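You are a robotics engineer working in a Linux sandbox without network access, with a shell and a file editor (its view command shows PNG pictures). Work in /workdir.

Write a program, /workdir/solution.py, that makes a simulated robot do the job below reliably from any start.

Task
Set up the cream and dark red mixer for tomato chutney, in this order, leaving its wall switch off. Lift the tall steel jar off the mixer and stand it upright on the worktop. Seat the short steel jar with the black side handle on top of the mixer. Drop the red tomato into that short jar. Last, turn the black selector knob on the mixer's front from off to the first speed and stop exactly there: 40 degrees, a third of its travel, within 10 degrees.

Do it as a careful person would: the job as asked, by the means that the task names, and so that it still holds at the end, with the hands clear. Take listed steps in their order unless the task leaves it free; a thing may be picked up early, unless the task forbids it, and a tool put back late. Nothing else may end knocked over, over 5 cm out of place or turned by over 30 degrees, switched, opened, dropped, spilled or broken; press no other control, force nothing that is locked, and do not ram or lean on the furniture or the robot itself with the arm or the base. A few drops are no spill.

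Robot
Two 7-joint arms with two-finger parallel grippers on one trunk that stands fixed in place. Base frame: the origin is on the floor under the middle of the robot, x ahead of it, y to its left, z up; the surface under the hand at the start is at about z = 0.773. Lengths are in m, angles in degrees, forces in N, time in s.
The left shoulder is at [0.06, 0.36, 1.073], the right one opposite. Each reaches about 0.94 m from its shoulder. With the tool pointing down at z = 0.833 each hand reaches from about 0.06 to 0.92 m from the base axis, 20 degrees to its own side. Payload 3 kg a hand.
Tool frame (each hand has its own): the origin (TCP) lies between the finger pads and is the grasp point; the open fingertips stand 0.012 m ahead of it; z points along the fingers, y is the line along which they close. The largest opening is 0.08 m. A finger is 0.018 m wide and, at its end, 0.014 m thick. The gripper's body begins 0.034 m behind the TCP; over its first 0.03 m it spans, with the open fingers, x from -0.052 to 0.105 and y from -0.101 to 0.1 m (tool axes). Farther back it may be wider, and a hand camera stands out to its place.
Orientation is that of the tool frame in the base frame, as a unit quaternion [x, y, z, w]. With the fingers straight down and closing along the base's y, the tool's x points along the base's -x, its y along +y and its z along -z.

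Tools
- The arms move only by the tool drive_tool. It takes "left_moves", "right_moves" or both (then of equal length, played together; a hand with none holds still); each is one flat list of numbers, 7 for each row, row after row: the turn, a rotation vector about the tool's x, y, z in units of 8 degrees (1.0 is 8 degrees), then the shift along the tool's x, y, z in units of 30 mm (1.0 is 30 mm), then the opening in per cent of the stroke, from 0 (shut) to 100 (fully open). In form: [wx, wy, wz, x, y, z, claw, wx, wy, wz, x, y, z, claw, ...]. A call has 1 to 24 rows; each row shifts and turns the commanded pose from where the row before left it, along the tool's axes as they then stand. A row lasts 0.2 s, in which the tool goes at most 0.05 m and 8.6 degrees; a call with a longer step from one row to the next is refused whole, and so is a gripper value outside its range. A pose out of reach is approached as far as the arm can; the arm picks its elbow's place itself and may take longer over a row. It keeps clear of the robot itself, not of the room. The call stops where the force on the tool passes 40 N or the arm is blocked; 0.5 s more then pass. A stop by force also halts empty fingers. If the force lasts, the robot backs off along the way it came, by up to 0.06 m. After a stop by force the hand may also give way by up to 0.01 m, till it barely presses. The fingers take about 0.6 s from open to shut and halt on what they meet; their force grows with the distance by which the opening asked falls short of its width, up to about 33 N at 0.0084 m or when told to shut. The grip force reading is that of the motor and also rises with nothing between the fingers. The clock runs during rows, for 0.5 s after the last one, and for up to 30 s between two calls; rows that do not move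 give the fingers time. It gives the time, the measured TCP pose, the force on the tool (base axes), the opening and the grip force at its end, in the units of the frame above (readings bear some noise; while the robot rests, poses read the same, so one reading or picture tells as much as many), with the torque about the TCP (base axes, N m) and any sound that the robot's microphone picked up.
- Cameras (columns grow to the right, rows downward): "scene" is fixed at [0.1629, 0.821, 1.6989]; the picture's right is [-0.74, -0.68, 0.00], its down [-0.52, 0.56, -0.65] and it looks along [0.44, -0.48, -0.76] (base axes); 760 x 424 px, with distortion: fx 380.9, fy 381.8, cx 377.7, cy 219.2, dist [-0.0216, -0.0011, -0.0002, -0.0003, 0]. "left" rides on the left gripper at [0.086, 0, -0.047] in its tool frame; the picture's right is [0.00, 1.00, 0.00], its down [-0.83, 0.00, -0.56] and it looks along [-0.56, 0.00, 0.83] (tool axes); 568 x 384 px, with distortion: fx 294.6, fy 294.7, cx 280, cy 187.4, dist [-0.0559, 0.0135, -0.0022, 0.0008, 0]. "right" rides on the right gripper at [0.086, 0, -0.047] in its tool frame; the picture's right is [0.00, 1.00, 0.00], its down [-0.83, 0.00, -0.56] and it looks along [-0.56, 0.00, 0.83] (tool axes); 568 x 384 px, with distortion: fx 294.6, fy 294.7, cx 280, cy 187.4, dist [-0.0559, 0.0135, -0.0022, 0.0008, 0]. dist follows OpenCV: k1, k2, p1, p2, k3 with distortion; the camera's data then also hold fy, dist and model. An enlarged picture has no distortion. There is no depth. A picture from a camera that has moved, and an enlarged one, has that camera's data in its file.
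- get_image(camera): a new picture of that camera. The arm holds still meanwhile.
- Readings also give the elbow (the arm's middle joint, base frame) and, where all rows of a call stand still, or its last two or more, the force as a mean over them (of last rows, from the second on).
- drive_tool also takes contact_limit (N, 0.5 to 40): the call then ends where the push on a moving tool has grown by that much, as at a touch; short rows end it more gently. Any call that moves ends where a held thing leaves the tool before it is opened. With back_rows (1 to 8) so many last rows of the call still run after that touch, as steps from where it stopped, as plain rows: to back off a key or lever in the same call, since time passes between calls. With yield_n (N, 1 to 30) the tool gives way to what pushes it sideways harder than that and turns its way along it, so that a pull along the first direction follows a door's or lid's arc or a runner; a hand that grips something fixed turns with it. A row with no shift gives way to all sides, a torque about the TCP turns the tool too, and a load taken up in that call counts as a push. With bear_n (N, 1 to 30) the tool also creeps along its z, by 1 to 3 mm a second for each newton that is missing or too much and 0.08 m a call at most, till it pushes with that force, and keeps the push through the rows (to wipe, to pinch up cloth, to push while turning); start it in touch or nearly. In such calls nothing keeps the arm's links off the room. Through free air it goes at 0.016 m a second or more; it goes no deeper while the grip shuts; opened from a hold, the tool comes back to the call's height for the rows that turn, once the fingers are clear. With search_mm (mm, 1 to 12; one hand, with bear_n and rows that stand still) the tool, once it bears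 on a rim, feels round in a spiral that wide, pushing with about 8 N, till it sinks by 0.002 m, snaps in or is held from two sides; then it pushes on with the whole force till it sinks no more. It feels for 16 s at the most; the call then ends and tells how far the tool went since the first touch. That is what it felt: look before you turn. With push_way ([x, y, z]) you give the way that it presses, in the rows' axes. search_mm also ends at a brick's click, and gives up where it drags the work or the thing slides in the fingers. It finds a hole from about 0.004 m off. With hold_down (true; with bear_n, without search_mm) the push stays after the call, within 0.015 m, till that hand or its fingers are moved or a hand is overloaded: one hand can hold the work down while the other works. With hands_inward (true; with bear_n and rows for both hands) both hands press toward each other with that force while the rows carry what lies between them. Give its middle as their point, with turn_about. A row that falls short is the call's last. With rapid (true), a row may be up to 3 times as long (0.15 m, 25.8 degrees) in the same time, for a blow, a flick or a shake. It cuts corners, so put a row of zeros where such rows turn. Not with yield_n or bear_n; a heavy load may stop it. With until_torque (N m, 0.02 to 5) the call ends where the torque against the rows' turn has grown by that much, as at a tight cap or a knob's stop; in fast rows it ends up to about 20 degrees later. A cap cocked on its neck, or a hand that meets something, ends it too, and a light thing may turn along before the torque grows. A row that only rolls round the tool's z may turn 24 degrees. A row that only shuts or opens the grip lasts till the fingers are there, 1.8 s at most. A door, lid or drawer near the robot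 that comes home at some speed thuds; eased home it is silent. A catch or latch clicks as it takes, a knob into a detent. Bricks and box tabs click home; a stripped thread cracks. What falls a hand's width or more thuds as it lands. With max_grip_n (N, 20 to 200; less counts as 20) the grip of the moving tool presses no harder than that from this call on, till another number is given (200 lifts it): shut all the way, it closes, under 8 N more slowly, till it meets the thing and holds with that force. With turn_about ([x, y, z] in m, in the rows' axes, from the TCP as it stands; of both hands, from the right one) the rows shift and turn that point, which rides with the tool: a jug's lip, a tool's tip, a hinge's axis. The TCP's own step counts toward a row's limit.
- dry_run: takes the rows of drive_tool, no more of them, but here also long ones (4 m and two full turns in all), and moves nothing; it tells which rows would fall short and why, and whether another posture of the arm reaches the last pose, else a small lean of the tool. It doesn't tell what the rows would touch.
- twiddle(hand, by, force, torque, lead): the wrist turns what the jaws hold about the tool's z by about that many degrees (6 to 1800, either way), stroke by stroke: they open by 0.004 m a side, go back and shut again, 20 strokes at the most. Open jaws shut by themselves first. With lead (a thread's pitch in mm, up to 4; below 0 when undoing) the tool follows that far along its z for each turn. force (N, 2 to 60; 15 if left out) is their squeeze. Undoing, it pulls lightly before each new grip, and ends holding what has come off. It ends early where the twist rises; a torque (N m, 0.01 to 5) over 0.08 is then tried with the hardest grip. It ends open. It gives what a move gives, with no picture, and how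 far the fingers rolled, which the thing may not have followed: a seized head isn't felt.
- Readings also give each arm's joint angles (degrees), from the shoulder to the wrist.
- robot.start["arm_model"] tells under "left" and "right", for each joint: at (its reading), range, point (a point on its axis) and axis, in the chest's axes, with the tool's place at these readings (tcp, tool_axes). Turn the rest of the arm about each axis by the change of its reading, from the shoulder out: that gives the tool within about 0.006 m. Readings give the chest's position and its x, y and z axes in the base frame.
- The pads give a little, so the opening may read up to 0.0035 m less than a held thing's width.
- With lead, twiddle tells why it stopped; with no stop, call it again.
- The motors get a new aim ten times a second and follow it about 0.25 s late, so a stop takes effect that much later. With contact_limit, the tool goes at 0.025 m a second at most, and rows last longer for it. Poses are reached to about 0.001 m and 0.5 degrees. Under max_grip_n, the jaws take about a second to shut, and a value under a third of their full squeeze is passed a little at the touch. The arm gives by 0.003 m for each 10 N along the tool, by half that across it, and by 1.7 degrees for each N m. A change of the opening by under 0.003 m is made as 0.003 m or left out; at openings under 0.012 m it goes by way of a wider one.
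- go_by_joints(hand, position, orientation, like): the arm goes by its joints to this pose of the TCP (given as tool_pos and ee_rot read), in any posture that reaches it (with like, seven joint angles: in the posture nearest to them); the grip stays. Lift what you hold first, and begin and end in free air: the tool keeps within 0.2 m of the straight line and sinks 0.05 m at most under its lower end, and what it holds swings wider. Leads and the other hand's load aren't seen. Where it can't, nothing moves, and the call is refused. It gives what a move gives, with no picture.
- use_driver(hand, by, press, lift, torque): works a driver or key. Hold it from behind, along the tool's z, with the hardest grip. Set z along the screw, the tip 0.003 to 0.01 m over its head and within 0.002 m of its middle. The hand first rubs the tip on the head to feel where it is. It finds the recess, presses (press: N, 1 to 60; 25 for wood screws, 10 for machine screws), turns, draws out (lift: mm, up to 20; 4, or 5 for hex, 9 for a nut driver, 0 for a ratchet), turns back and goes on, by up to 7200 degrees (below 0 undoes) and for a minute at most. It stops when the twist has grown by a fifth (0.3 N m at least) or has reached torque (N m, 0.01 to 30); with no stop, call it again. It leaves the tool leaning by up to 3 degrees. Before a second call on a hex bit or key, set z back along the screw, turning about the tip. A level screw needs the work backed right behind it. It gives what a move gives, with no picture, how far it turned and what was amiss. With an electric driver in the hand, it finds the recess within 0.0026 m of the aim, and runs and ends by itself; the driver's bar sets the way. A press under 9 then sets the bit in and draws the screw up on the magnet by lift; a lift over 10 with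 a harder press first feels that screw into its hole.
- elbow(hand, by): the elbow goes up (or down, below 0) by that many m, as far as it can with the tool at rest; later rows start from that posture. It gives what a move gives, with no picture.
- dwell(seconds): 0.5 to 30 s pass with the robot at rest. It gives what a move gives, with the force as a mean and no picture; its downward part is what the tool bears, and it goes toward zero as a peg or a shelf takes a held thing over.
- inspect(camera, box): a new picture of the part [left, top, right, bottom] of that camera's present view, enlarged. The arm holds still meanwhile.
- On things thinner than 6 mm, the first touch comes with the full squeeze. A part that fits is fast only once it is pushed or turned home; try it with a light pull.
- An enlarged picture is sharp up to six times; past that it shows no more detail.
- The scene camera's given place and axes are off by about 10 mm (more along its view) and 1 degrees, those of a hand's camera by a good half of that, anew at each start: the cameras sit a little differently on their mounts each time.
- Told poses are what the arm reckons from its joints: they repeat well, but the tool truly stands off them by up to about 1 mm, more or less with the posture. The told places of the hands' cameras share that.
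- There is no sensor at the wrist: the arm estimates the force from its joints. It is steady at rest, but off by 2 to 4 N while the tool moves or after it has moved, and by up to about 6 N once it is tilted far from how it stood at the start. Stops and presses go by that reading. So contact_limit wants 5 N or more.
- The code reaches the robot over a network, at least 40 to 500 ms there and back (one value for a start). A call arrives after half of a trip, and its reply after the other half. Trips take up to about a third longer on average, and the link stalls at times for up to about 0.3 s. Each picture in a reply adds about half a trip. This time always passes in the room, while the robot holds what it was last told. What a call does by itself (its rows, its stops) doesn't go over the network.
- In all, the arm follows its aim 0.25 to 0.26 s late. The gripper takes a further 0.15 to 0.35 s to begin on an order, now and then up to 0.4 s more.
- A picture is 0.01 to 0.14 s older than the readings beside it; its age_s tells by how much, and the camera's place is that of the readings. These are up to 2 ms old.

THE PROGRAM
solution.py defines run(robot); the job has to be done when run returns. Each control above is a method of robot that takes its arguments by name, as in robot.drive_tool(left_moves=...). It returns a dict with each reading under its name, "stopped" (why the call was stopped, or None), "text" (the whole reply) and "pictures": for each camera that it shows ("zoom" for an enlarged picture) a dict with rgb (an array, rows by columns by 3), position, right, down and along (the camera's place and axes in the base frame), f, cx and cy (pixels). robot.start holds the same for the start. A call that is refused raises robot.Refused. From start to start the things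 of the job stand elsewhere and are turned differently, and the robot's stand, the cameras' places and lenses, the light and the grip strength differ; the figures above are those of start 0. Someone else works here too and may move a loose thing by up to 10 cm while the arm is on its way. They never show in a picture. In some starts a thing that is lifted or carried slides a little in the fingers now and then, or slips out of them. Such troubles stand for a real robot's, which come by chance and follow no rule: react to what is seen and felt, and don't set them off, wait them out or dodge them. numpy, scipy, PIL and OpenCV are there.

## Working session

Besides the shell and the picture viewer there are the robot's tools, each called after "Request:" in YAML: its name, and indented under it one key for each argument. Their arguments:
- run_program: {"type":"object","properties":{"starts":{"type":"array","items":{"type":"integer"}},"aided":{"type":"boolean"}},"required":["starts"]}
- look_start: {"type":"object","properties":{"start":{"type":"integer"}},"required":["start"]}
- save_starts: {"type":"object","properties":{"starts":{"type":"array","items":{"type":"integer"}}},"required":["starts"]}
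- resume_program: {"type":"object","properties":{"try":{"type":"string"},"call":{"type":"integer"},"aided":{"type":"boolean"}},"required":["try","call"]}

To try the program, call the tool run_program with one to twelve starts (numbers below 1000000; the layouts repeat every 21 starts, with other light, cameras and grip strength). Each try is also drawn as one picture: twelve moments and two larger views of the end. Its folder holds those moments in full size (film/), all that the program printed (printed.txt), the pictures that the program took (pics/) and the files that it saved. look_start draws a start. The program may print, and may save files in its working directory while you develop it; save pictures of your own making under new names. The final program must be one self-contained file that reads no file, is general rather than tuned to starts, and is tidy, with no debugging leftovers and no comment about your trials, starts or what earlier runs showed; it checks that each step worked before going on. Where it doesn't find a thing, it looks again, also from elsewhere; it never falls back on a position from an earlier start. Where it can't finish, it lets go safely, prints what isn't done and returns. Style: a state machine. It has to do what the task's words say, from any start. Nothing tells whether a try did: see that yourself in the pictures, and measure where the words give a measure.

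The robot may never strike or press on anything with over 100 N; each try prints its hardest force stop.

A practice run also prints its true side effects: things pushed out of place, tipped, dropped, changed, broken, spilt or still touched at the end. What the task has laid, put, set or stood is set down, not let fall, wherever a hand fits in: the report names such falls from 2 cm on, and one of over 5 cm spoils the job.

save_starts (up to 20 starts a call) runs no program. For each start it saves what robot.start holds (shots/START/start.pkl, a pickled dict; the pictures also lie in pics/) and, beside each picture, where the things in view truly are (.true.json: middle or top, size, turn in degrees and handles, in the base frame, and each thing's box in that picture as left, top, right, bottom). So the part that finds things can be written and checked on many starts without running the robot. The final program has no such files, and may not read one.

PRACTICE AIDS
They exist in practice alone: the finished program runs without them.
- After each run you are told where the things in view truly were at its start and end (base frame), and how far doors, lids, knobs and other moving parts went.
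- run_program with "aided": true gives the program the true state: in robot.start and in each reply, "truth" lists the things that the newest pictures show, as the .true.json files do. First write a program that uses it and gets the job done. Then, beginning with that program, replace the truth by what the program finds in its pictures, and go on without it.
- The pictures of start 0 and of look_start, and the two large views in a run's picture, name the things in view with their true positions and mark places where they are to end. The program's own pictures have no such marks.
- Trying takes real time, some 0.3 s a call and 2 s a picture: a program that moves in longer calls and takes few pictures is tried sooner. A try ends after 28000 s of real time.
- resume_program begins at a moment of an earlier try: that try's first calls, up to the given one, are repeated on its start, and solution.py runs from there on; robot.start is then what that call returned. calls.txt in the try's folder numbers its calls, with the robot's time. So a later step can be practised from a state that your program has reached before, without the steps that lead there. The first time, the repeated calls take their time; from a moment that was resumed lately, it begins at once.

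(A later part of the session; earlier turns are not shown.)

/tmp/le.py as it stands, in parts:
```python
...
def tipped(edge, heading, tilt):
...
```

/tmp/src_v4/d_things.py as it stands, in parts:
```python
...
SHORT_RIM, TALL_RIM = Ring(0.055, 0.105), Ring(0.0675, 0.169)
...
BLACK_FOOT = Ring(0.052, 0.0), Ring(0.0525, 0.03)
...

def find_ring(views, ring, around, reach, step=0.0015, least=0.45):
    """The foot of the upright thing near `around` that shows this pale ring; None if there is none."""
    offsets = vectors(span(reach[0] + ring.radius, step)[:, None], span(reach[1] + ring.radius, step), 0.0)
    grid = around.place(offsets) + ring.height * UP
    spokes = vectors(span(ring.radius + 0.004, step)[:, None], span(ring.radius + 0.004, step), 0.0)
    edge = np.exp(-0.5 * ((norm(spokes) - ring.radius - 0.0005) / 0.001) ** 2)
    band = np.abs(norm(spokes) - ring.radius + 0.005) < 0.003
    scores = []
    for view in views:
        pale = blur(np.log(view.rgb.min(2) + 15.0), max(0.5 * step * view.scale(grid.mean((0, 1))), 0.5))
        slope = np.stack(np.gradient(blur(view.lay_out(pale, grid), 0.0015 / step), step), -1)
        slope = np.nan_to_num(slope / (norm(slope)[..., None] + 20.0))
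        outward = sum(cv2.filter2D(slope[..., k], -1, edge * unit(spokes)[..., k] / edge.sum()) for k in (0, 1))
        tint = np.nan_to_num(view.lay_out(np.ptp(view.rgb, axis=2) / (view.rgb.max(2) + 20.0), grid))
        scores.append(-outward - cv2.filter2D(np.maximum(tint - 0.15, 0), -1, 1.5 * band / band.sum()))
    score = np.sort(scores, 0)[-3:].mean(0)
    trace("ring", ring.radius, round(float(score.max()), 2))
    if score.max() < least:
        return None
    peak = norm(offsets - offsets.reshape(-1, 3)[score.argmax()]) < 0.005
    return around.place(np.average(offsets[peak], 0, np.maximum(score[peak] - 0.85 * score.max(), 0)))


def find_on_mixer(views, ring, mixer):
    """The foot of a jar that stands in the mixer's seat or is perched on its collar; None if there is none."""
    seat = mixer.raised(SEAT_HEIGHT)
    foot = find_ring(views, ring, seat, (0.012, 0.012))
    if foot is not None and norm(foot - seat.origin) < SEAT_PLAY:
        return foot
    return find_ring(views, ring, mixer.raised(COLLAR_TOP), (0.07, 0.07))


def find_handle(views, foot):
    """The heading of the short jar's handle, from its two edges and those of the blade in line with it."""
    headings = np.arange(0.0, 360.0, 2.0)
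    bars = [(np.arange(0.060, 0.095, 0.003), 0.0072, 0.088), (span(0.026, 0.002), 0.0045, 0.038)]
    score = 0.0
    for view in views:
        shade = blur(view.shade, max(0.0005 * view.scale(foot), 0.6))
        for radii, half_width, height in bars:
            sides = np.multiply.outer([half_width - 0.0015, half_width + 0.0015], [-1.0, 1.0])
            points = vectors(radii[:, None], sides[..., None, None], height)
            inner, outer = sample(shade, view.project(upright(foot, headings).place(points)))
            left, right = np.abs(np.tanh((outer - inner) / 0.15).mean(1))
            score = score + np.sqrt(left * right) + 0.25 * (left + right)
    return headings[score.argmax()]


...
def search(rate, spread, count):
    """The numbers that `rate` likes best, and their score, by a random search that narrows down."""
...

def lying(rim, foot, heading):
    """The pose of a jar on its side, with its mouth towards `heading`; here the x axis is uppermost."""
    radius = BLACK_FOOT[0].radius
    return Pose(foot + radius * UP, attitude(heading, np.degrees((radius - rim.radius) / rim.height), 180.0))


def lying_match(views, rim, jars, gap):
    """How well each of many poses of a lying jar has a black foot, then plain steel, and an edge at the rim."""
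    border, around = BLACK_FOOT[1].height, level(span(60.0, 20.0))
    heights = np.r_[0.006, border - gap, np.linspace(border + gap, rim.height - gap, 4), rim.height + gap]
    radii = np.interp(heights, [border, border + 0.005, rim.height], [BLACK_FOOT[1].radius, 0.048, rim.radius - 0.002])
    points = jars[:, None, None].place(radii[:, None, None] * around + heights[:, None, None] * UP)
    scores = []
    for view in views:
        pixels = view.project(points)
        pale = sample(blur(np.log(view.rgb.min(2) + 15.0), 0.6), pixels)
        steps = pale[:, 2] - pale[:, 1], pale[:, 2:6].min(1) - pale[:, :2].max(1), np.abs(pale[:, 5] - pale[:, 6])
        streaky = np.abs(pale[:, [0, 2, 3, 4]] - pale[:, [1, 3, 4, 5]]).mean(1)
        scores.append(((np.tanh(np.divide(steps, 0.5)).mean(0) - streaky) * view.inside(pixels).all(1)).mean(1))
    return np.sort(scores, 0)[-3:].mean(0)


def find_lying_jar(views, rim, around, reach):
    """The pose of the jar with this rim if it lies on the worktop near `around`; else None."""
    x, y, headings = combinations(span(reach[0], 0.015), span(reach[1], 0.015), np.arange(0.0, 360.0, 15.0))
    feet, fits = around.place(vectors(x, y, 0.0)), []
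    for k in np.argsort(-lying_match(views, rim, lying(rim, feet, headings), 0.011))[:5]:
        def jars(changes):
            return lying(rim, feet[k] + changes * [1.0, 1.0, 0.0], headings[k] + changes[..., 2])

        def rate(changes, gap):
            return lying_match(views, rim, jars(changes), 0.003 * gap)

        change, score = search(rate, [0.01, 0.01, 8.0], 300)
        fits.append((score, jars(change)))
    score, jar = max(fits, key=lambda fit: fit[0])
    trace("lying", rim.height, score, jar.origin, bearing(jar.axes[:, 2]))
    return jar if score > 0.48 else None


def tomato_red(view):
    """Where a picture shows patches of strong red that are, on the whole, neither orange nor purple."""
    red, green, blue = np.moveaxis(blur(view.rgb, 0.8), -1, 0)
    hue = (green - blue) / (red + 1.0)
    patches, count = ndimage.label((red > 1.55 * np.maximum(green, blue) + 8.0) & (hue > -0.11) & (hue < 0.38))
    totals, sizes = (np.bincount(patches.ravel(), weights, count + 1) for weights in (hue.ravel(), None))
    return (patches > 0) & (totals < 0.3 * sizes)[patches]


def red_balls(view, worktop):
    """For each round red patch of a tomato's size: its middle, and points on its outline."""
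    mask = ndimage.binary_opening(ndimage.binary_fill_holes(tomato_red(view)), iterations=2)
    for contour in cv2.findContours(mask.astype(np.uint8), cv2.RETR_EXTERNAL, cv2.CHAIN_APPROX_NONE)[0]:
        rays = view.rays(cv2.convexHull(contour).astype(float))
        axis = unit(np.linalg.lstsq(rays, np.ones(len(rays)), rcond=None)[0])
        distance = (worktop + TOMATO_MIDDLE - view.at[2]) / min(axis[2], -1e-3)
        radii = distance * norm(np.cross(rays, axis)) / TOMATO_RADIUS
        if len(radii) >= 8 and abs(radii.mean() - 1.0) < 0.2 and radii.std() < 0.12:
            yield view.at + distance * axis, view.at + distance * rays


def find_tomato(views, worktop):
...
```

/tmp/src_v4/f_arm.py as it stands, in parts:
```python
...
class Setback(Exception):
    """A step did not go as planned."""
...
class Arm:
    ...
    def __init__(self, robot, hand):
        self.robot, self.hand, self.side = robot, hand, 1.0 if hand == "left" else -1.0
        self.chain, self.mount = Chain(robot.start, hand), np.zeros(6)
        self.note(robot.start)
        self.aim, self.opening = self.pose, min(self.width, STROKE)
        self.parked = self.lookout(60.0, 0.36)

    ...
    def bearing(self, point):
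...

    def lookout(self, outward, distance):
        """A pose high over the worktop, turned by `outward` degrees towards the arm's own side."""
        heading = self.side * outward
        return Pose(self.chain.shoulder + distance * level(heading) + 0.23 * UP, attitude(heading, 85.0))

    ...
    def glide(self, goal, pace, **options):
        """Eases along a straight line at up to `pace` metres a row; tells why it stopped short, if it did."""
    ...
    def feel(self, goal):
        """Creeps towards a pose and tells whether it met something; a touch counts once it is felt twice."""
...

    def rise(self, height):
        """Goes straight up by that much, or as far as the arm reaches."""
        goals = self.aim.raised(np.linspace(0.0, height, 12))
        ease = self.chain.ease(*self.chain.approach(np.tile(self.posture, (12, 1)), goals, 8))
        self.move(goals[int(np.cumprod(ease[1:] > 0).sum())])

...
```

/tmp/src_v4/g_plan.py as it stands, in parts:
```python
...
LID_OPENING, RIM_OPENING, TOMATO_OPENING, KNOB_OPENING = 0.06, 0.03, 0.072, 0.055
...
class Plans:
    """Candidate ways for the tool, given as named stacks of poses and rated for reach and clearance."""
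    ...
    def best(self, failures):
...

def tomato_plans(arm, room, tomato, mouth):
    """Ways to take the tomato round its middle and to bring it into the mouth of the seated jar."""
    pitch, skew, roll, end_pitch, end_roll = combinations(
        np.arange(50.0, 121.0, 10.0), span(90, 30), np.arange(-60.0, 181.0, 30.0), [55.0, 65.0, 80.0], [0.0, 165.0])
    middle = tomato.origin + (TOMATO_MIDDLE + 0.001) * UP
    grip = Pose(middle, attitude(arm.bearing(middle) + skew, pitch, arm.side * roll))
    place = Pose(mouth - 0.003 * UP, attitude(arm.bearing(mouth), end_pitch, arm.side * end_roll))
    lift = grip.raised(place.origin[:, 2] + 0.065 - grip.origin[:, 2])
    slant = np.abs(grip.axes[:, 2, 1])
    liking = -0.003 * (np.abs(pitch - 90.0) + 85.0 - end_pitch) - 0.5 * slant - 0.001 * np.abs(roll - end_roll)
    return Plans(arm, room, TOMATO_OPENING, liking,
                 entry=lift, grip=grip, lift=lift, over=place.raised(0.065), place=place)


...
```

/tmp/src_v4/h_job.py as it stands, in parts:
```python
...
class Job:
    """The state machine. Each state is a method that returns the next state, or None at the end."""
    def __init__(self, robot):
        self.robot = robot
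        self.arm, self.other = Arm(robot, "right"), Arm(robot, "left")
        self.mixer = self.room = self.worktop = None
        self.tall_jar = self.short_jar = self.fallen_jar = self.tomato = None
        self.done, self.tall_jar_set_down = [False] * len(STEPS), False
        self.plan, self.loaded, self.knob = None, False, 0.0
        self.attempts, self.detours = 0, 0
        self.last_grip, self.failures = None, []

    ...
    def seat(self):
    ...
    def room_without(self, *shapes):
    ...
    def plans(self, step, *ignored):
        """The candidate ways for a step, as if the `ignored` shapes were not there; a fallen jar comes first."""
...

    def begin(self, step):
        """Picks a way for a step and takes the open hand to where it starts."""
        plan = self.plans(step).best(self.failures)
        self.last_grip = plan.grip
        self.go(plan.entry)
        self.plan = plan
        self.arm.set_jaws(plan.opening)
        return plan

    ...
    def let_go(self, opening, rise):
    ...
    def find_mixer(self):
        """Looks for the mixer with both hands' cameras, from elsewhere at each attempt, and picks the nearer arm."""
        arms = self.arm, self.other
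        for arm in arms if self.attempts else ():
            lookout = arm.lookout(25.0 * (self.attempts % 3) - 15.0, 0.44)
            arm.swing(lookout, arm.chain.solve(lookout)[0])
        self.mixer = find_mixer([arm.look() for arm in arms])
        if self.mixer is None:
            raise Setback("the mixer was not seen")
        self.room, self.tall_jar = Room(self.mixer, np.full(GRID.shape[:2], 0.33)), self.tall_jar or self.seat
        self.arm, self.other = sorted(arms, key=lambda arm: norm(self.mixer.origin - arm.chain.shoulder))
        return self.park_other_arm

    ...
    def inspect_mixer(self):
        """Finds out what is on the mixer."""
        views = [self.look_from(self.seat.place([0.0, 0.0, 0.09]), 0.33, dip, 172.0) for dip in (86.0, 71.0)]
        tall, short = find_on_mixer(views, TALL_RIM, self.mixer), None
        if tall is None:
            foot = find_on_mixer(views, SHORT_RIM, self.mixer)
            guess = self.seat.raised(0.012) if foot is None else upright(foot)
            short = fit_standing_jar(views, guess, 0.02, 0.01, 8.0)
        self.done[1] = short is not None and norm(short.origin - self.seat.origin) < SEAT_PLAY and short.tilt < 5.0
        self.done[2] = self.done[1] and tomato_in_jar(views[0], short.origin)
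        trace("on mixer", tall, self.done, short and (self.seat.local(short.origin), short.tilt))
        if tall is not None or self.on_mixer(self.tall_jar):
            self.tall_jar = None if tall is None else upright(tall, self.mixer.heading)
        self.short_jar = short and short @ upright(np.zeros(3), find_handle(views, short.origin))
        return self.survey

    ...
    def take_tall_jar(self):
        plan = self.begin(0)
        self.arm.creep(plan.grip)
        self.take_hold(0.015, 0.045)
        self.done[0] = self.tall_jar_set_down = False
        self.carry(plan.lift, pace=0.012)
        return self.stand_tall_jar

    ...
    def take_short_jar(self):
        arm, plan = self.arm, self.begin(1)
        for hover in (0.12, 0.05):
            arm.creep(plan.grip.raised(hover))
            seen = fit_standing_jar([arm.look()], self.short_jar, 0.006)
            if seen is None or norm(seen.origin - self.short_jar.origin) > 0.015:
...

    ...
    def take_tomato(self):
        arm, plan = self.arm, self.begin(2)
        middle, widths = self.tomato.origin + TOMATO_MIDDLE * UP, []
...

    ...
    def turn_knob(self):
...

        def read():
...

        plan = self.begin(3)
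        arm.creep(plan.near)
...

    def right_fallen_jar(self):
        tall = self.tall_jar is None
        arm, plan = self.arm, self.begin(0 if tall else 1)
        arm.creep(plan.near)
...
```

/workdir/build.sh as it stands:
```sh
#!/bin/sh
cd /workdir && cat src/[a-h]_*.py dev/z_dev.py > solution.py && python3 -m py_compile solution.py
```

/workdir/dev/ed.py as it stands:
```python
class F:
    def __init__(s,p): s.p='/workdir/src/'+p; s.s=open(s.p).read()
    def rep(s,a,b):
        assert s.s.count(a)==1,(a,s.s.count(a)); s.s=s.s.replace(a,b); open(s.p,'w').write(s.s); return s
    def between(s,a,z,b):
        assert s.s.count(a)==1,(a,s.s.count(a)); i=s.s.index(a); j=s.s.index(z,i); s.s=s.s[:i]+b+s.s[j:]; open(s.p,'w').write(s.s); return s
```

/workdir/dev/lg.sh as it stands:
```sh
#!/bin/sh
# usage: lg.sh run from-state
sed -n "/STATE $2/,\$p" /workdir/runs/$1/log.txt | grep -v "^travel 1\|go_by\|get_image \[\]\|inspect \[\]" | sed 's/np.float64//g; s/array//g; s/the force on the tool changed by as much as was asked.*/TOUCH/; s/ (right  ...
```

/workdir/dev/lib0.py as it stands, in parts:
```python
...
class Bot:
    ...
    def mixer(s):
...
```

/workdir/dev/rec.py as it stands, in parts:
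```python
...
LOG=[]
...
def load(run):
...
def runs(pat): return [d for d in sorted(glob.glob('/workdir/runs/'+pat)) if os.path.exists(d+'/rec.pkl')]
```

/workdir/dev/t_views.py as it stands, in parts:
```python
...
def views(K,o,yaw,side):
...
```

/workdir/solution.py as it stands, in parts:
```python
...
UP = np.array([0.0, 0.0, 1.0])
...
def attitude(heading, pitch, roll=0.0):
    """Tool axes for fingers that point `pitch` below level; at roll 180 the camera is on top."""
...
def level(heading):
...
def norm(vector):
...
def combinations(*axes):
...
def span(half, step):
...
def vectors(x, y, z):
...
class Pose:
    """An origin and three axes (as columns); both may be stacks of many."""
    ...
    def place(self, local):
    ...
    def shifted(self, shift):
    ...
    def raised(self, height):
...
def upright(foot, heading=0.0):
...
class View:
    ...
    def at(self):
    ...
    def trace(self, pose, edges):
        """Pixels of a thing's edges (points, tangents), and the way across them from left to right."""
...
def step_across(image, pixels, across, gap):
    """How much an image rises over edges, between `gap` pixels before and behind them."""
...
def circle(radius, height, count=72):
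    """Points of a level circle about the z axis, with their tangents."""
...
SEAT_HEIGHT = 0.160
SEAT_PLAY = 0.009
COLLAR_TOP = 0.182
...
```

View /tmp/ly.png

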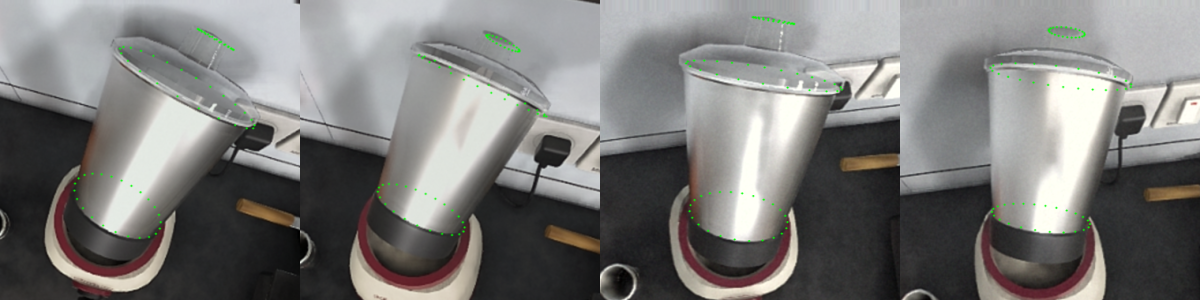

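```bash
cd /workdir/dev; cat > /tmp/e.py <<'E'
from ed import F
F('d_things.py').between('def lying(rim','def lying_match','''def tipped(edge, heading, tilt):
    """The pose of a jar that is tipped over the `edge` of its foot towards `heading`; here the x axis is uppermost."""
    return Pose(edge, attitude(heading, tilt - 90.0, 180.0)) @ upright([BLACK_FOOT[0].radius, 0.0, 0.0])


''').rep('def lying_match(','def side_match(').rep("poses of a lying jar has","poses of a tipped jar has").between('def find_lying_jar','def tomato_red','''def find_lying_jar(views, rim, around, reach):
    """The pose of the jar with this rim if it lies on the worktop near `around`; else None."""
    tilt = 90.0 - np.degrees((rim.radius - BLACK_FOOT[0].radius) / rim.height)
    x, y, headings = combinations(span(reach[0], 0.015), span(reach[1], 0.015), np.arange(0.0, 360.0, 15.0))
    edges, fits = around.place(vectors(x, y, 0.0)), []
    for k in np.argsort(-side_match(views, rim, tipped(edges, headings, tilt), 0.011))[:5]:
        def jars(changes):
            return tipped(edges[k] + changes * [1.0, 1.0, 0.0], headings[k] + changes[..., 2], tilt)

        def rate(changes, gap):
            return side_match(views, rim, jars(changes), 0.003 * gap)

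        change, score = search(rate, [0.01, 0.01, 8.0], 300)
        fits.append((score, jars(change)))
    score, jar = max(fits, key=lambda fit: fit[0])
    trace("lying", rim.height, score, jar.origin, bearing(jar.axes[:, 2]))
    return jar if score > 0.48 else None


def find_leaning_jar(views, seat):
    """The pose of the tall jar if it leans out of the mixer's seat against the wall; else None."""
    points, tangents = circle(*TALL_RIM)
    upper = np.abs(bearing(points)) < 70.0

    def jars(x):
        return tipped(seat.place(x[..., :3]), seat.heading + x[..., 3], 50.0 + x[..., 4])

    def rate(x, gap):
        rims = [step_across(view.shade, *view.trace(jars(x)[:, None], (points[upper], tangents[upper])), gap)
                for view in views]
        sharp = np.tanh(np.abs(rims) / 0.3).mean((0, 2))
        return side_match(views, TALL_RIM, jars(x), 0.003 * gap) + 0.5 * sharp + 10.0 * np.minimum(x[:, 2], 0.0)

    x, score = search(rate, [0.02, 0.02, 0.005, 25.0, 8.0], 20000)
    trace("leaning", score, x)
    return jars(x) if score > 0.72 else None


''')
F('g_plan.py').rep('def tomato_plans(','''def hooking_plans(arm, room, jar, seat):
    """Ways to lay the open fingers over the lid's edge of the leaning tall jar and to draw it back upright."""
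    pitch, skew = combinations(np.arange(35.0, 56.0, 5.0), span(30, 10))
    lean, edge = bearing(jar.axes[:, 2]), [0.06, 0.0, 0.175]
    grip = Pose(jar.place(edge), attitude(lean + skew, pitch, 180.0)) @ upright([0.009, 0.0, 0.008])
    way = (upright(seat, lean + 180.0).place(edge) - jar.place(edge)) * [0.9, 0.9, 0.0]
    return Plans(arm, room, LID_OPENING, 0.05 * (pitch - 55.0) - 0.01 * np.abs(skew),
                 entry=grip.raised(0.05), grip=grip, place=grip.shifted(way))


def tomato_plans(''')
F('f_arm.py').rep('''    def rise(self''','''    def drag(self, shift):
        """Moves sideways while it bears lightly on what is under the fingers."""
        stopped = self.glide(self.aim.shifted(shift), 0.005, bear_n=6.0, push_way=(-UP @ self.aim.axes).tolist())
        self.aim = self.pose
        if stopped:
            raise Setback("a move was stopped")

    def rise(self''')
F('h_job.py').rep('''    def begin(self, step):
        """Picks a way for a step and takes the open hand to where it starts."""
        plan = self.plans(step).best(self.failures)
''','''    def begin(self, plans):
        """Picks one of the ways and takes the open hand to where it starts."""
        plan = plans.best(self.failures)
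''').rep("self.begin(0)","self.begin(self.plans(0))").rep("self.begin(1)","self.begin(self.plans(1))").rep("self.begin(2)","self.begin(self.plans(2))").rep("self.begin(3)","self.begin(self.plans(3))").rep("self.begin(0 if tall else 1)","self.begin(self.plans(0 if tall else 1))").rep(
"        self.tall_jar = self.short_jar = self.fallen_jar = self.tomato = None\n","        self.tall_jar = self.short_jar = self.tomato = None\n        self.fallen_jar = self.leaning_jar = None\n").rep('''        if tall is None:
            foot = find_on_mixer''','''        if tall is None and not self.tall_jar_set_down:
            self.leaning_jar = find_leaning_jar(views, self.seat)
            if self.leaning_jar:
                return self.draw_up_leaning_jar
        if tall is None:
            foot = find_on_mixer''').rep('''    def right_fallen_jar(self):
''','''    # -- states that put things right

    def draw_up_leaning_jar(self):
        arm, self.tall_jar = self.arm, None
        plan = self.begin(hooking_plans(arm, self.room_without(), self.leaning_jar, self.seat.origin))
        arm.feel(plan.grip.raised(-0.012))
        arm.drag(plan.place.origin - plan.grip.origin)
        self.let_go(plan.opening, 0.1)
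        return self.inspect_mixer

    def right_fallen_jar(self):
''')
E
PYTHONPATH=.:$PYTHONPATH python /tmp/e.py; cd ..; ./build.sh; cat >> solution.py <<'E'
_choose=Job.choose_step
def choose_step(self):
    if self.done[0]:
        print('after', self.done); self.done=[True]*4; return None
    return _choose(self)
Job.choose_step=choose_step
MOST_ATTEMPTS=3
_d=Job.draw_up_leaning_jar
def draw_up_leaning_jar(self):
    self.n=getattr(self,'n',0)+1
    return _d(self) if self.n<3 else None
Job.draw_up_leaning_jar=draw_up_leaning_jar
E
awk '{print $1,$2,$4}' runs/070_start457/calls.txt | sed -n 58,68p | tr '\n' ';'
```

```text
58 132.7 drive_tool;59 134.1 drive_tool;60 136.1 drive_tool;61 137.0 drive_tool;62 138.4 drive_tool;63 140.7 go_by_joints;64 140.8 get_image;65 142.5 go_by_joints;66 142.6 get_image;67 146.4 go_by_joints;68 146.5 get_image;
```

Request:
resume_program:
  try: "091_start463"
  call: 38

```text
start 463: the program ran to its end; ended at 81 s after 4 calls; force stops 0; side effects: wet jar tipped; wet jar was dropped, not set down; picture: runs/092_start463/film.png
truly, at the start (base frame, m): tall mixer jar middle [0.841, -0.077, 1.015], turned -3.0 degrees; main worktop top [0.663, 0.735, 0.77], turned -3.0 degrees; small mixer jar middle [0.481, 0.034, 0.822], turned 24.0 degrees; mixer jar seat top [0.817, -0.075, 0.929], turned -3.0 degrees; ripe tomato middle [0.407, -0.101, 0.788], turned 14.0 degrees; mixer speed knob middle [0.705, -0.069, 0.837], turned to 0.0 degrees (shut 0.0, open 120.0); tall mixer jar lid middle [0.817, -0.075, 1.121], turned -3.0 degrees; pressure cooker lid middle [0.541, -0.407, 1.065], turned 147.0 degrees; pressure cooker middle [0.551, -0.413, 0.967], turned 147.0 degrees; mixer grinder middle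 [0.817, -0.075, 0.86], turned -93.0 degrees; puri press lid middle [0.661, 0.407, 0.893], turned to 110.0 degrees (shut 0.0, open 110.0); mixer grinder plug middle [0.967, -0.224, 0.944], turned -93.0 degrees; brass mortar middle [0.616, 0.267, 0.812], turned -3.0 degrees; mixer wall switch middle [0.956, -0.304, 0.949], turned to -11.0 degrees (shut -11.0, open 11.0); brass pestle middle [0.724, 0.23, 0.857], turned -3.0 degrees
truly, at the end (base frame, m): tall mixer jar middle [0.889, -0.09, 1.0], turned 14.0 degrees; main worktop top [0.663, 0.735, 0.77], turned -3.0 degrees; small mixer jar middle [0.481, 0.034, 0.822], turned 24.0 degrees; mixer jar seat top [0.817, -0.075, 0.929], turned -3.0 degrees; ripe tomato middle [0.407, -0.101, 0.788], turned 14.0 degrees; mixer speed knob middle [0.705, -0.069, 0.837], turned to 0.0 degrees (shut 0.0, open 120.0); pressure cooker lid middle [0.541, -0.407, 1.065], turned 147.0 degrees; pressure cooker middle [0.551, -0.413, 0.967], turned 147.0 degrees
truly, parts that move: mixer speed knob turns from 0 (shut) to 120 (open) degrees: 0 at the start, 0 to 0 on the way, 0 at the end; puri press lid turns from 0 (shut) to 110 (open) degrees: 110 at the start, 110 to 110 on the way, 110 at the end; mixer wall switch turns from -11 (shut) to 11 (open) degrees: -11 at the start, -11 to -11 on the way, -11 at the end; coconut scraper crank turns from 0 (shut) to 360 (open) degrees: -0.4 at the start, -0.4 to -0.4 on the way, -0.4 at the end
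Setback in find_mixer: the mixer was not seen
Setback in find_mixer: a move was stopped
Setback in find_mixer: a move was stopped
Not done: stand the tall jar on the worktop
Not done: seat the short jar on the mixer
Not done: drop the tomato into the short jar
Not done: turn the knob to the first speed
```

```bash
cd /workdir; cut -c1-420 runs/092_start463/log.txt; tail -5 runs/092_start463/calls.txt
```

```text
STATE find_mixer
  pic 0 get_image []
  pic 1 get_image []
SETBACK the mixer was not seen
STATE recover
STATE find_mixer
  go_by r t 80.1 [0.6244, -0.3329, 1.3138] F [-0.5, 2.7, 1.0] w 0.08 g 0.1 q [11, -4, -6, 91, -4, 82, -55] ['the right wrist leant on something, up to 39 N', 'stops so far: 1', 'stopped (right hand): the arm was blocked; the commanded pose is now the measured one']
SETBACK a move was stopped
STATE recover
STATE find_mixer
  go_by r t 81.1 [0.62, -0.3493, 1.314] F [0.9, 1.4, 1.0] w 0.08 g 0.1 q [10, -5, -7, 92, -4, 82, -53] ['the right wrist leant on something, up to 38 N', 'stops so far: 2', 'stopped (right hand): the arm was blocked; the commanded pose is now the measured one']
SETBACK a move was stopped
STATE recover
38 76.0 s drive_tool
39 76.1 s get_image
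40 76.3 s get_image
41 80.1 s go_by_joints
42 81.1 s go_by_joints
```

```bash
cd /workdir; python - <<'E'
import cv2,glob,numpy as np
f=cv2.imread('runs/092_start463/film.png')[620:980,:640]
P=sorted(glob.glob('runs/092_start463/pics/*.png'))[-2:]
cv2.imwrite('/tmp/a.png',np.hstack([f]+[cv2.resize(cv2.imread(p),(532,360)) for p in P]))
E
```

```text
(no output)
```

View /tmp/a.png

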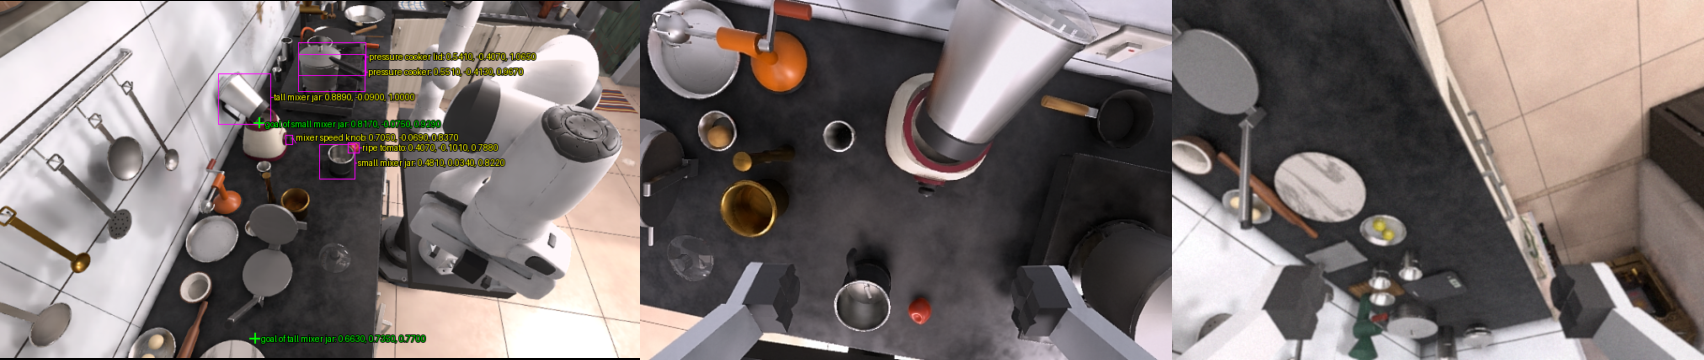

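```bash
cd /workdir/dev; cat > /tmp/e.py <<'E'
from ed import F
F('f_arm.py').rep("self.lookout(60.0, 0.36)","self.lookout(60.0, 0.36, 0.23)").rep('''    def lookout(self, outward, distance):
        """A pose high over the worktop, turned by `outward` degrees towards the arm's own side."""
''','''    def lookout(self, outward, distance, height):
        """A pose that far from and over the shoulder, turned by `outward` degrees towards the arm's own side."""
''').rep("distance * level(heading) + 0.23 * UP","distance * level(heading) + height * UP")
F('h_job.py').rep("- 15.0, 0.44)","- 15.0, 0.42, 0.12)")
E
PYTHONPATH=.:$PYTHONPATH python /tmp/e.py; cd ..; cat > /tmp/leanh.py <<'E'
_choose=Job.choose_step
def choose_step(self):
    if self.done[0]:
        print('after', self.done); self.done=[True]*4; return None
    return _choose(self)
Job.choose_step=choose_step
MOST_ATTEMPTS=3
_d=Job.draw_up_leaning_jar
def draw_up_leaning_jar(self):
    self.n=getattr(self,'n',0)+1
    return _d(self) if self.n<3 else None
Job.draw_up_leaning_jar=draw_up_leaning_jar
def find_mixer(views):
    return upright([0.82,-0.072,0.772],-2.) if views[0].at[1]>-0.22 else upright([0.868,-0.365,0.769],0.)
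E
./build.sh; cat /tmp/leanh.py >> solution.py
```

```text
(no output)
```

Request:
resume_program:
  try: "091_start463"
  call: 38

```text
start 463: the program ran to its end; ended at 195 s after 74 calls; force stops 0; side effects: wet jar was dropped, not set down; picture: runs/093_start463/film.png
truly, at the start (base frame, m): tall mixer jar middle [0.841, -0.077, 1.015], turned -3.0 degrees; main worktop top [0.663, 0.735, 0.77], turned -3.0 degrees; small mixer jar middle [0.481, 0.034, 0.822], turned 24.0 degrees; mixer jar seat top [0.817, -0.075, 0.929], turned -3.0 degrees; ripe tomato middle [0.407, -0.101, 0.788], turned 14.0 degrees; mixer speed knob middle [0.705, -0.069, 0.837], turned to 0.0 degrees (shut 0.0, open 120.0); tall mixer jar lid middle [0.817, -0.075, 1.121], turned -3.0 degrees; pressure cooker lid middle [0.541, -0.407, 1.065], turned 147.0 degrees; pressure cooker middle [0.551, -0.413, 0.967], turned 147.0 degrees; mixer grinder middle [0.817, -0.075, 0.86], turned -93.0 degrees; puri press lid middle [0.661, 0.407, 0.893], turned to 110.0 degrees (shut 0.0, open 110.0); mixer grinder plug middle [0.967, -0.224, 0.944], turned -93.0 degrees; brass mortar middle [0.616, 0.267, 0.812], turned -3.0 degrees; mixer wall switch middle [0.956, -0.304, 0.949], turned to -11.0 degrees (shut -11.0, open 11.0); brass pestle middle [0.724, 0.23, 0.857], turned -3.0 degrees
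truly, at the end (base frame, m): tall mixer jar middle [0.848, -0.056, 1.018], turned 18.0 degrees; main worktop top [0.663, 0.735, 0.77], turned -3.0 degrees; small mixer jar middle [0.481, 0.034, 0.822], turned 24.0 degrees; ripe tomato middle [0.407, -0.101, 0.788], turned 14.0 degrees; mixer speed knob middle [0.705, -0.069, 0.837], turned to 0.0 degrees (shut 0.0, open 120.0); tall mixer jar lid middle [0.844, -0.047, 1.126], turned 18.0 degrees
truly, parts that move: mixer speed knob turns from 0 (shut) to 120 (open) degrees: 0 at the start, 0 to 0 on the way, 0 at the end; puri press lid turns from 0 (shut) to 110 (open) degrees: 110 at the start, 110 to 110 on the way, 110 at the end; mixer wall switch turns from -11 (shut) to 11 (open) degrees: -11 at the start, -11 to -11 on the way, -11 at the end; mixer coupler turns from 0 (shut) to 360 (open) degrees: -2.8 at the start, -2.9 to 8.1 on the way, 8.1 at the end; coconut scraper crank turns from 0 (shut) to 360 (open) degrees: -0.4 at the start, -0.4 to -0.4 on the way, -0.4 at the end
Setback in choose_step: nothing was found to stand the tall jar on the worktop
Setback in choose_step: nothing was found to stand the tall jar on the worktop
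Setback in choose_step: nothing was found to stand the tall jar on the worktop
Not done: stand the tall jar on the worktop
Not done: seat the short jar on the mixer
Not done: drop the tomato into the short jar
Not done: turn the knob to the first speed
```

```bash
cd /workdir; dev/lg.sh 093_start463 draw_up_leaning_jar 14 230 | sed 's/ q \[[^]]*\]//'; grep "^leaning\|^ring\|^standing" runs/093_start463/log.txt | head -12 | tr '\n' ';'; cd dev;  cat > /tmp/iv.py <<'E'
from rec import *
R=load(sys.argv[1]); S=[x for x in R if x.state=='inspect_mixer'][-2:]
cv2.imwrite('/tmp/a.png',np.hstack([cv2.imread(s.file)[20:320,130:440] for s in S]+[cv2.resize(cv2.imread('/workdir/runs/'+sys.argv[1]+'/film.png')[680:830,170:370],(400,300))]))
E
PYTHONPATH=.:$PYTHONPATH python /tmp/iv.py 093_start463
```

```text
STATE draw_up_leaning_jar
plans
plan 35 -1.7475 18.6059 0.2599 0.8488 [('grip', (40.0), (-90.0)), ('place', (40.0), (-90.0))]
  drive r t 97.8 [0.9233, -0.1074, 1.1719] F [-1.1, 1.7, 1.7] w 0.06 g 0.1 
  drive r t 101.3 [0.9236, -0.107, 1.1309] F [0.8, 1.8, 2.2] w 0.06 g 0.0 ["stopped in row 15: TOUCH
  drive r t 102.1 [0.9236, -0.1069, 1.134] F [0.9, 1.7, 2.3] w 0.06 g 0.1 
  drive r t 103.7 [0.9238, -0.1074, 1.1306] F [0.7, 3.1, 2.0] w 0.06 g 0.1 ["stopped in row 5: TOUCH
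  drive r t 108.9 [0.8562, -0.0857, 1.1481] F [0.1, 0.8, 7.1] w 0.0602 g 0.4 
  drive r t 114.1 [0.7884, -0.0614, 1.1425] F [2.8, 2.6, 5.2] w 0.06 g 0.0 
    off [ 0.9 -0.4 11.9] [-0.   0.3 -0.2]
  drive r t 116.1 [0.7885, -0.0616, 1.169] F [-1.0, 0.3, 1.1] w 0.06 g 0.1 
    off [ 0.1 -0.2 -3.5] [ 0.  -0.1  0. ]
  drive r t 117.5 [0.7892, -0.0621, 1.2393] F [0.4, 3.0, 1.1] w 0.06 g 0.1 
    off [ 0.8 -0.7 -3.2] [-0.1 -0.1 -0. ]
ring 0.0675 0.24;ring 0.0675 0.18;leaning 0.8763 [  0.0243  -0.0047  -0.0029 -16.1887   3.6554];ring 0.0675 0.18;ring 0.0675 0.34;leaning 0.3814 [   0.0294    0.0688    0.0035 -109.6149  -15.2415];ring 0.055 0.17;ring 0.055 0.31;standing 0.1209 [-0.011   0.0014  0.0187  0.0578 -8.935 ];ring 0.0675 0.22;ring 0.055 0.89;ring 0.0675 0.18;
```

View /tmp/a.png

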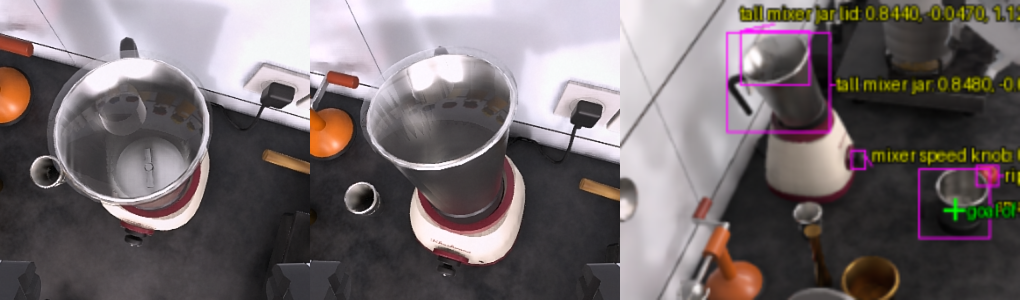

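```bash
cd /workdir/dev; cat > /tmp/e.py <<'E'
from ed import F
T='''def tipped(edge, heading, tilt):
    """The pose of a jar that is tipped over the `edge` of its foot towards `heading`; here the x axis is uppermost."""
    return Pose(edge, attitude(heading, tilt - 90.0, 180.0)) @ upright([BLACK_FOOT[0].radius, 0.0, 0.0])


'''
F('d_things.py').rep(T,'').rep('def find_ring(',T+'def find_ring(').rep("grid = around.place(offsets) + ring.height * UP","grid = around.place(offsets + ring.height * UP)").rep(
'"""The foot of the upright thing near `around` that shows this pale ring; None if there is none."""','"""The foot of the thing that stands near and like `around` and shows this pale ring; None if there is none."""').between('def find_on_mixer','def find_handle','''def find_on_mixer(views, ring, mixer):
    """The foot of a jar that stands in the mixer's seat or is perched on its collar; None if there is none.

    A jar that is cocked between the two counts as an upright one with its top in the same place.
    """
    seat = mixer.raised(SEAT_HEIGHT)
    foot = find_ring(views, ring, seat, (0.012, 0.012))
    if foot is not None and norm(foot - seat.origin) < SEAT_PLAY:
        return foot
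    foot = find_ring(views, ring, mixer.raised(COLLAR_TOP), (0.07, 0.07))
    if foot is not None:
        return foot
    feet = []
    for heading in np.arange(0.0, 360.0, 30.0):
        cocked = tipped(seat.origin + 0.04 * level(heading), heading, 12.0)
        foot = find_ring(views, ring, cocked, (0.03, 0.03))
        if foot is not None:
            feet.append(foot + 1.2 * ring.height * (cocked.axes[:, 2] - UP))
    return np.mean(feet, 0) if feet else None


''')
E
PYTHONPATH=.:$PYTHONPATH python /tmp/e.py; cat > /tmp/ck.py <<'E'
from rec import *
import time
for r in ['093_start463','080_start448','082_start428','089_start452','081_start223']:
  R=load(r); S=[x for x in R if x.state=='inspect_mixer']
  for k in (0,len(S)-2):
    V=[s.view() for s in S[k:k+2]]
    for ring in (TALL_RIM,SHORT_RIM):
        LOG.clear(); t=time.time(); f=find_on_mixer(V,ring,S[k].mixer); sc=[l[2] for l in LOG]
        print(r,k,ring.radius,None if f is None else f+[0,0,.192],sc if f is not None else max(sc),round(time.time()-t,1))
E
PYTHONPATH=.:$PYTHONPATH python /tmp/ck.py; cd ..; ./build.sh; cat /tmp/leanh.py >> solution.py
```

```text
093_start463 0 0.0675 None 0.26 1.2
093_start463 0 0.055 None 0.4 1.2
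093_start463 6 0.0675 [ 0.8454 -0.047   1.1255] [0.18, 0.34, 0.37, 0.52, 0.5, 0.39, 0.4, 0.39, 0.34, 0.31, 0.27, 0.27, 0.29, 0.3] 1.2
093_start463 6 0.055 None 0.31 1.1
080_start448 0 0.0675 None 0.2 1.2
080_start448 0 0.055 None 0.33 1.1
080_start448 12 0.0675 None 0.24 1.2
080_start448 12 0.055 [ 0.9034 -0.3661  1.1251] [0.7] 0.1
082_start428 0 0.0675 None 0.17 1.2
082_start428 0 0.055 None 0.32 1.1
082_start428 8 0.0675 None 0.18 1.2
082_start428 8 0.055 None 0.33 1.1
089_start452 0 0.0675 None 0.22 1.2
089_start452 0 0.055 None 0.34 1.1
089_start452 4 0.0675 None 0.21 1.2
089_start452 4 0.055 None 0.32 1.1
081_start223 0 0.0675 None 0.19 1.2
081_start223 0 0.055 None 0.32 1.1
081_start223 8 0.0675 None 0.19 1.2
081_start223 8 0.055 None 0.32 1.1
```

```bash
cd /workdir/dev; cat > /tmp/ck.py <<'E'
from rec import *
neg=[];lean=[];odd=[]
for r in runs('0[45]*')[::2]+runs('06*'):
  try: R=load(r)
  except Exception: continue
  S=[x for x in R if x.state=='inspect_mixer']
  for k in range(2,len(S)-1,2):
    if k>8: break
    V=[s.view() for s in S[k:k+2]]
    LOG.clear(); f=find_on_mixer(V,TALL_RIM,S[k].mixer); sc=[l[2] for l in LOG]
    if len(sc)>2:
        neg.append((max(sc[2:]),S[k].run,k))
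        if k==2: find_leaning_jar(V,S[k].mixer.raised(SEAT_HEIGHT)); lean.append(round(float(LOG[-1][1]),2))
print(len(neg),sorted(neg)[-6:]); print(len(lean),sorted(lean)[-8:])
E
PYTHONPATH=.:$PYTHONPATH timeout 560 python /tmp/ck.py
```

```text
159 [(0.26, '069_start435', 8), (0.27, '056_start214', 6), (0.27, '062_start330', 4), (0.27, '062_start330', 6), (0.28, '062_start324', 6), (0.29, '062_start324', 8)]
44 [0.38, 0.38, 0.4, 0.41, 0.42, 0.43, 0.46, 0.5]
```

Request:
resume_program:
  try: "091_start463"
  call: 38

```text
start 463: the program ran to its end; ended at 226 s after 76 calls; force stops 0; side effects: none; picture: runs/094_start463/film.png
truly, at the start (base frame, m): tall mixer jar middle [0.841, -0.077, 1.015], turned -3.0 degrees; main worktop top [0.663, 0.735, 0.77], turned -3.0 degrees; small mixer jar middle [0.481, 0.034, 0.822], turned 24.0 degrees; mixer jar seat top [0.817, -0.075, 0.929], turned -3.0 degrees; ripe tomato middle [0.407, -0.101, 0.788], turned 14.0 degrees; mixer speed knob middle [0.705, -0.069, 0.837], turned to 0.0 degrees (shut 0.0, open 120.0); tall mixer jar lid middle [0.817, -0.075, 1.121], turned -3.0 degrees; pressure cooker lid middle [0.541, -0.407, 1.065], turned 147.0 degrees; pressure cooker middle [0.551, -0.413, 0.967], turned 147.0 degrees; mixer grinder middle [0.817, -0.075, 0.86], turned -93.0 degrees; puri press lid middle [0.661, 0.407, 0.893], turned to 110.0 degrees (shut 0.0, open 110.0); mixer grinder plug middle [0.967, -0.224, 0.944], turned -93.0 degrees; brass mortar middle [0.616, 0.267, 0.812], turned -3.0 degrees; mixer wall switch middle [0.956, -0.304, 0.949], turned to -11.0 degrees (shut -11.0, open 11.0); brass pestle middle [0.724, 0.23, 0.857], turned -3.0 degrees
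truly, at the end (base frame, m): tall mixer jar middle [0.404, 0.285, 0.855], turned 57.0 degrees; main worktop top [0.663, 0.735, 0.77], turned -3.0 degrees; small mixer jar middle [0.481, 0.034, 0.822], turned 24.0 degrees; mixer jar seat top [0.817, -0.075, 0.929], turned -3.0 degrees; ripe tomato middle [0.407, -0.101, 0.788], turned 14.0 degrees; mixer speed knob middle [0.705, -0.069, 0.837], turned to 0.0 degrees (shut 0.0, open 120.0); tall mixer jar lid middle [0.391, 0.265, 0.961], turned 57.0 degrees
truly, parts that move: mixer speed knob turns from 0 (shut) to 120 (open) degrees: 0 at the start, 0 to 0 on the way, 0 at the end; puri press lid turns from 0 (shut) to 110 (open) degrees: 110 at the start, 110 to 110 on the way, 110 at the end; mixer wall switch turns from -11 (shut) to 11 (open) degrees: -11 at the start, -11 to -11 on the way, -11 at the end; mixer coupler turns from 0 (shut) to 360 (open) degrees: -2.8 at the start, -3 to 9.3 on the way, 9.3 at the end; coconut scraper crank turns from 0 (shut) to 360 (open) degrees: -0.4 at the start, -0.4 to -0.4 on the way, -0.4 at the end
after [True, False, False, False]
```

Request:
resume_program:
  try: "070_start457"
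  call: 62

```text
start 457: the program ran to its end; ended at 269 s after 74 calls; force stops 0; side effects: none; picture: runs/095_start457/film.png
truly, at the start (base frame, m): tall mixer jar middle [0.894, -0.362, 1.013], turned -1.0 degrees; main worktop top [0.685, 0.442, 0.767], turned -1.0 degrees; small mixer jar middle [0.639, -0.24, 0.82], turned -2.0 degrees; ripe tomato middle [0.425, -0.309, 0.785], turned 117.0 degrees; mixer speed knob middle [0.758, -0.36, 0.835], turned to 0.0 degrees (shut 0.0, open 120.0); puri press lid middle [0.696, 0.114, 0.891], turned to 110.0 degrees (shut 0.0, open 110.0)
truly, at the end (base frame, m): tall mixer jar middle [0.91, -0.365, 1.015], turned 6.0 degrees; main worktop top [0.685, 0.442, 0.767], turned -1.0 degrees; small mixer jar middle [0.639, -0.24, 0.82], turned -2.0 degrees; mixer jar seat top [0.87, -0.362, 0.927], turned -1.0 degrees; ripe tomato middle [0.425, -0.309, 0.785], turned 117.0 degrees; mixer speed knob middle [0.758, -0.36, 0.835], turned to 0.0 degrees (shut 0.0, open 120.0)
truly, parts that move: mixer speed knob turns from 0 (shut) to 120 (open) degrees: 0 at the start, 0 to 0 on the way, 0 at the end; puri press lid turns from 0 (shut) to 110 (open) degrees: 110 at the start, 110 to 110 on the way, 110 at the end; mixer wall switch turns from -11 (shut) to 11 (open) degrees: -11 at the start, -11 to -11 on the way, -11 at the end; coconut scraper crank turns from 0 (shut) to 360 (open) degrees: -0.4 at the start, -0.4 to -0.4 on the way, -0.4 at the end; mixer coupler turns from 0 (shut) to 360 (open) degrees: -5.8 at the start, -6.3 to -5.1 on the way, -5.1 at the end
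Setback in choose_step: nothing was found to stand the tall jar on the worktop
Setback in choose_step: nothing was found to stand the tall jar on the worktop
Setback in choose_step: nothing was found to stand the tall jar on the worktop
Not done: stand the tall jar on the worktop
Not done: seat the short jar on the mixer
Not done: drop the tomato into the short jar
Not done: turn the knob to the first speed
```

```bash
cd /workdir; awk '/STATE draw_up/{f=1} f' runs/095_start457/log.txt | grep "^leaning\|^ring 0.0675" | head -15 | sed 's/ring 0.0675//' | tr '\n' ';'; cd dev; PYTHONPATH=.:$PYTHONPATH python /tmp/iv.py 095_start457
```

```text
 0.14; 0.36; 0.41; 0.31; 0.28; 0.25; 0.28; 0.29; 0.26; 0.32; 0.34; 0.34; 0.39; 0.44;leaning 0.4684 [  0.0762  -0.034    0.0108 -28.7704 -43.012 ];
```

View /tmp/a.png

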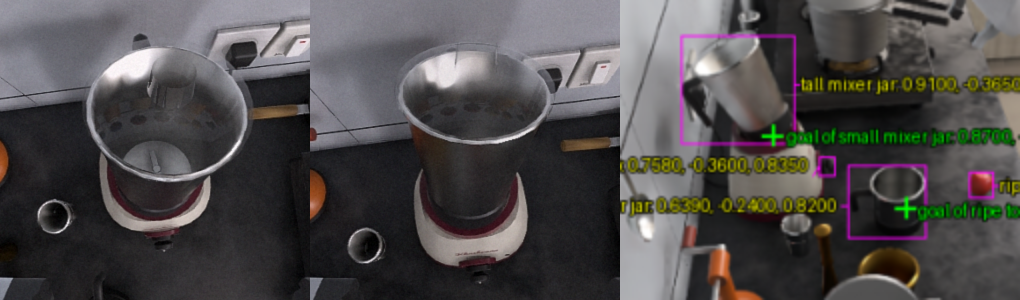

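```bash
cd /workdir/dev; cat > /tmp/e.py <<'E'
from ed import F
F('d_things.py').rep("find_ring(views, ring, cocked, (0.03, 0.03))","find_ring(views, ring, cocked, (0.03, 0.03), least=0.37)")
E
PYTHONPATH=.:$PYTHONPATH python /tmp/e.py; cd ..; ./build.sh; cat /tmp/leanh.py >> solution.py
```

```text
(no output)
```

Request:
resume_program:
  try: "070_start457"
  call: 62

```text
start 457: the program ran to its end; ended at 365 s after 97 calls; force stops 0; side effects: none; picture: runs/096_start457/film.png
truly, at the start (base frame, m): tall mixer jar middle [0.894, -0.362, 1.013], turned -1.0 degrees; main worktop top [0.685, 0.442, 0.767], turned -1.0 degrees; small mixer jar middle [0.639, -0.24, 0.82], turned -2.0 degrees; ripe tomato middle [0.425, -0.309, 0.785], turned 117.0 degrees; mixer speed knob middle [0.758, -0.36, 0.835], turned to 0.0 degrees (shut 0.0, open 120.0); puri press lid middle [0.696, 0.114, 0.891], turned to 110.0 degrees (shut 0.0, open 110.0)
truly, at the end (base frame, m): tall mixer jar middle [0.91, -0.364, 1.015], turned 7.0 degrees; main worktop top [0.685, 0.442, 0.767], turned -1.0 degrees; small mixer jar middle [0.639, -0.24, 0.82], turned -2.0 degrees; mixer jar seat top [0.87, -0.362, 0.927], turned -1.0 degrees; ripe tomato middle [0.425, -0.309, 0.785], turned 117.0 degrees; mixer speed knob middle [0.758, -0.36, 0.835], turned to 0.0 degrees (shut 0.0, open 120.0); tall mixer jar lid middle [0.923, -0.378, 1.123], turned 7.0 degrees; mixer coupler middle [0.87, -0.362, 0.931], turned to -4.2 degrees (shut 0.0, open 360.0); mixer grinder plug middle [1.025, -0.505, 0.942], turned -91.0 degrees; mixer wall switch middle [1.018, -0.585, 0.947], turned to -11.0 degrees (shut -11.0, open 11.0); mixer grinder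 middle [0.87, -0.362, 0.858], turned -91.0 degrees; mixer grinder cord middle [1.008, -0.461, 0.803]
truly, parts that move: mixer speed knob turns from 0 (shut) to 120 (open) degrees: 0 at the start, 0 to 0 on the way, 0 at the end; puri press lid turns from 0 (shut) to 110 (open) degrees: 110 at the start, 110 to 110 on the way, 110 at the end; mixer coupler turns from 0 (shut) to 360 (open) degrees: -5.8 at the start, -5.8 to -4.2 on the way, -4.2 at the end; mixer wall switch turns from -11 (shut) to 11 (open) degrees: -11 at the start, -11 to -11 on the way, -11 at the end
Setback in take_tall_jar: the hand met something on its way
Setback in take_tall_jar: the hand met something on its way
Setback in take_tall_jar: the hand met something on its way
Not done: stand the tall jar on the worktop
Not done: seat the short jar on the mixer
Not done: drop the tomato into the short jar
Not done: turn the knob to the first speed
```

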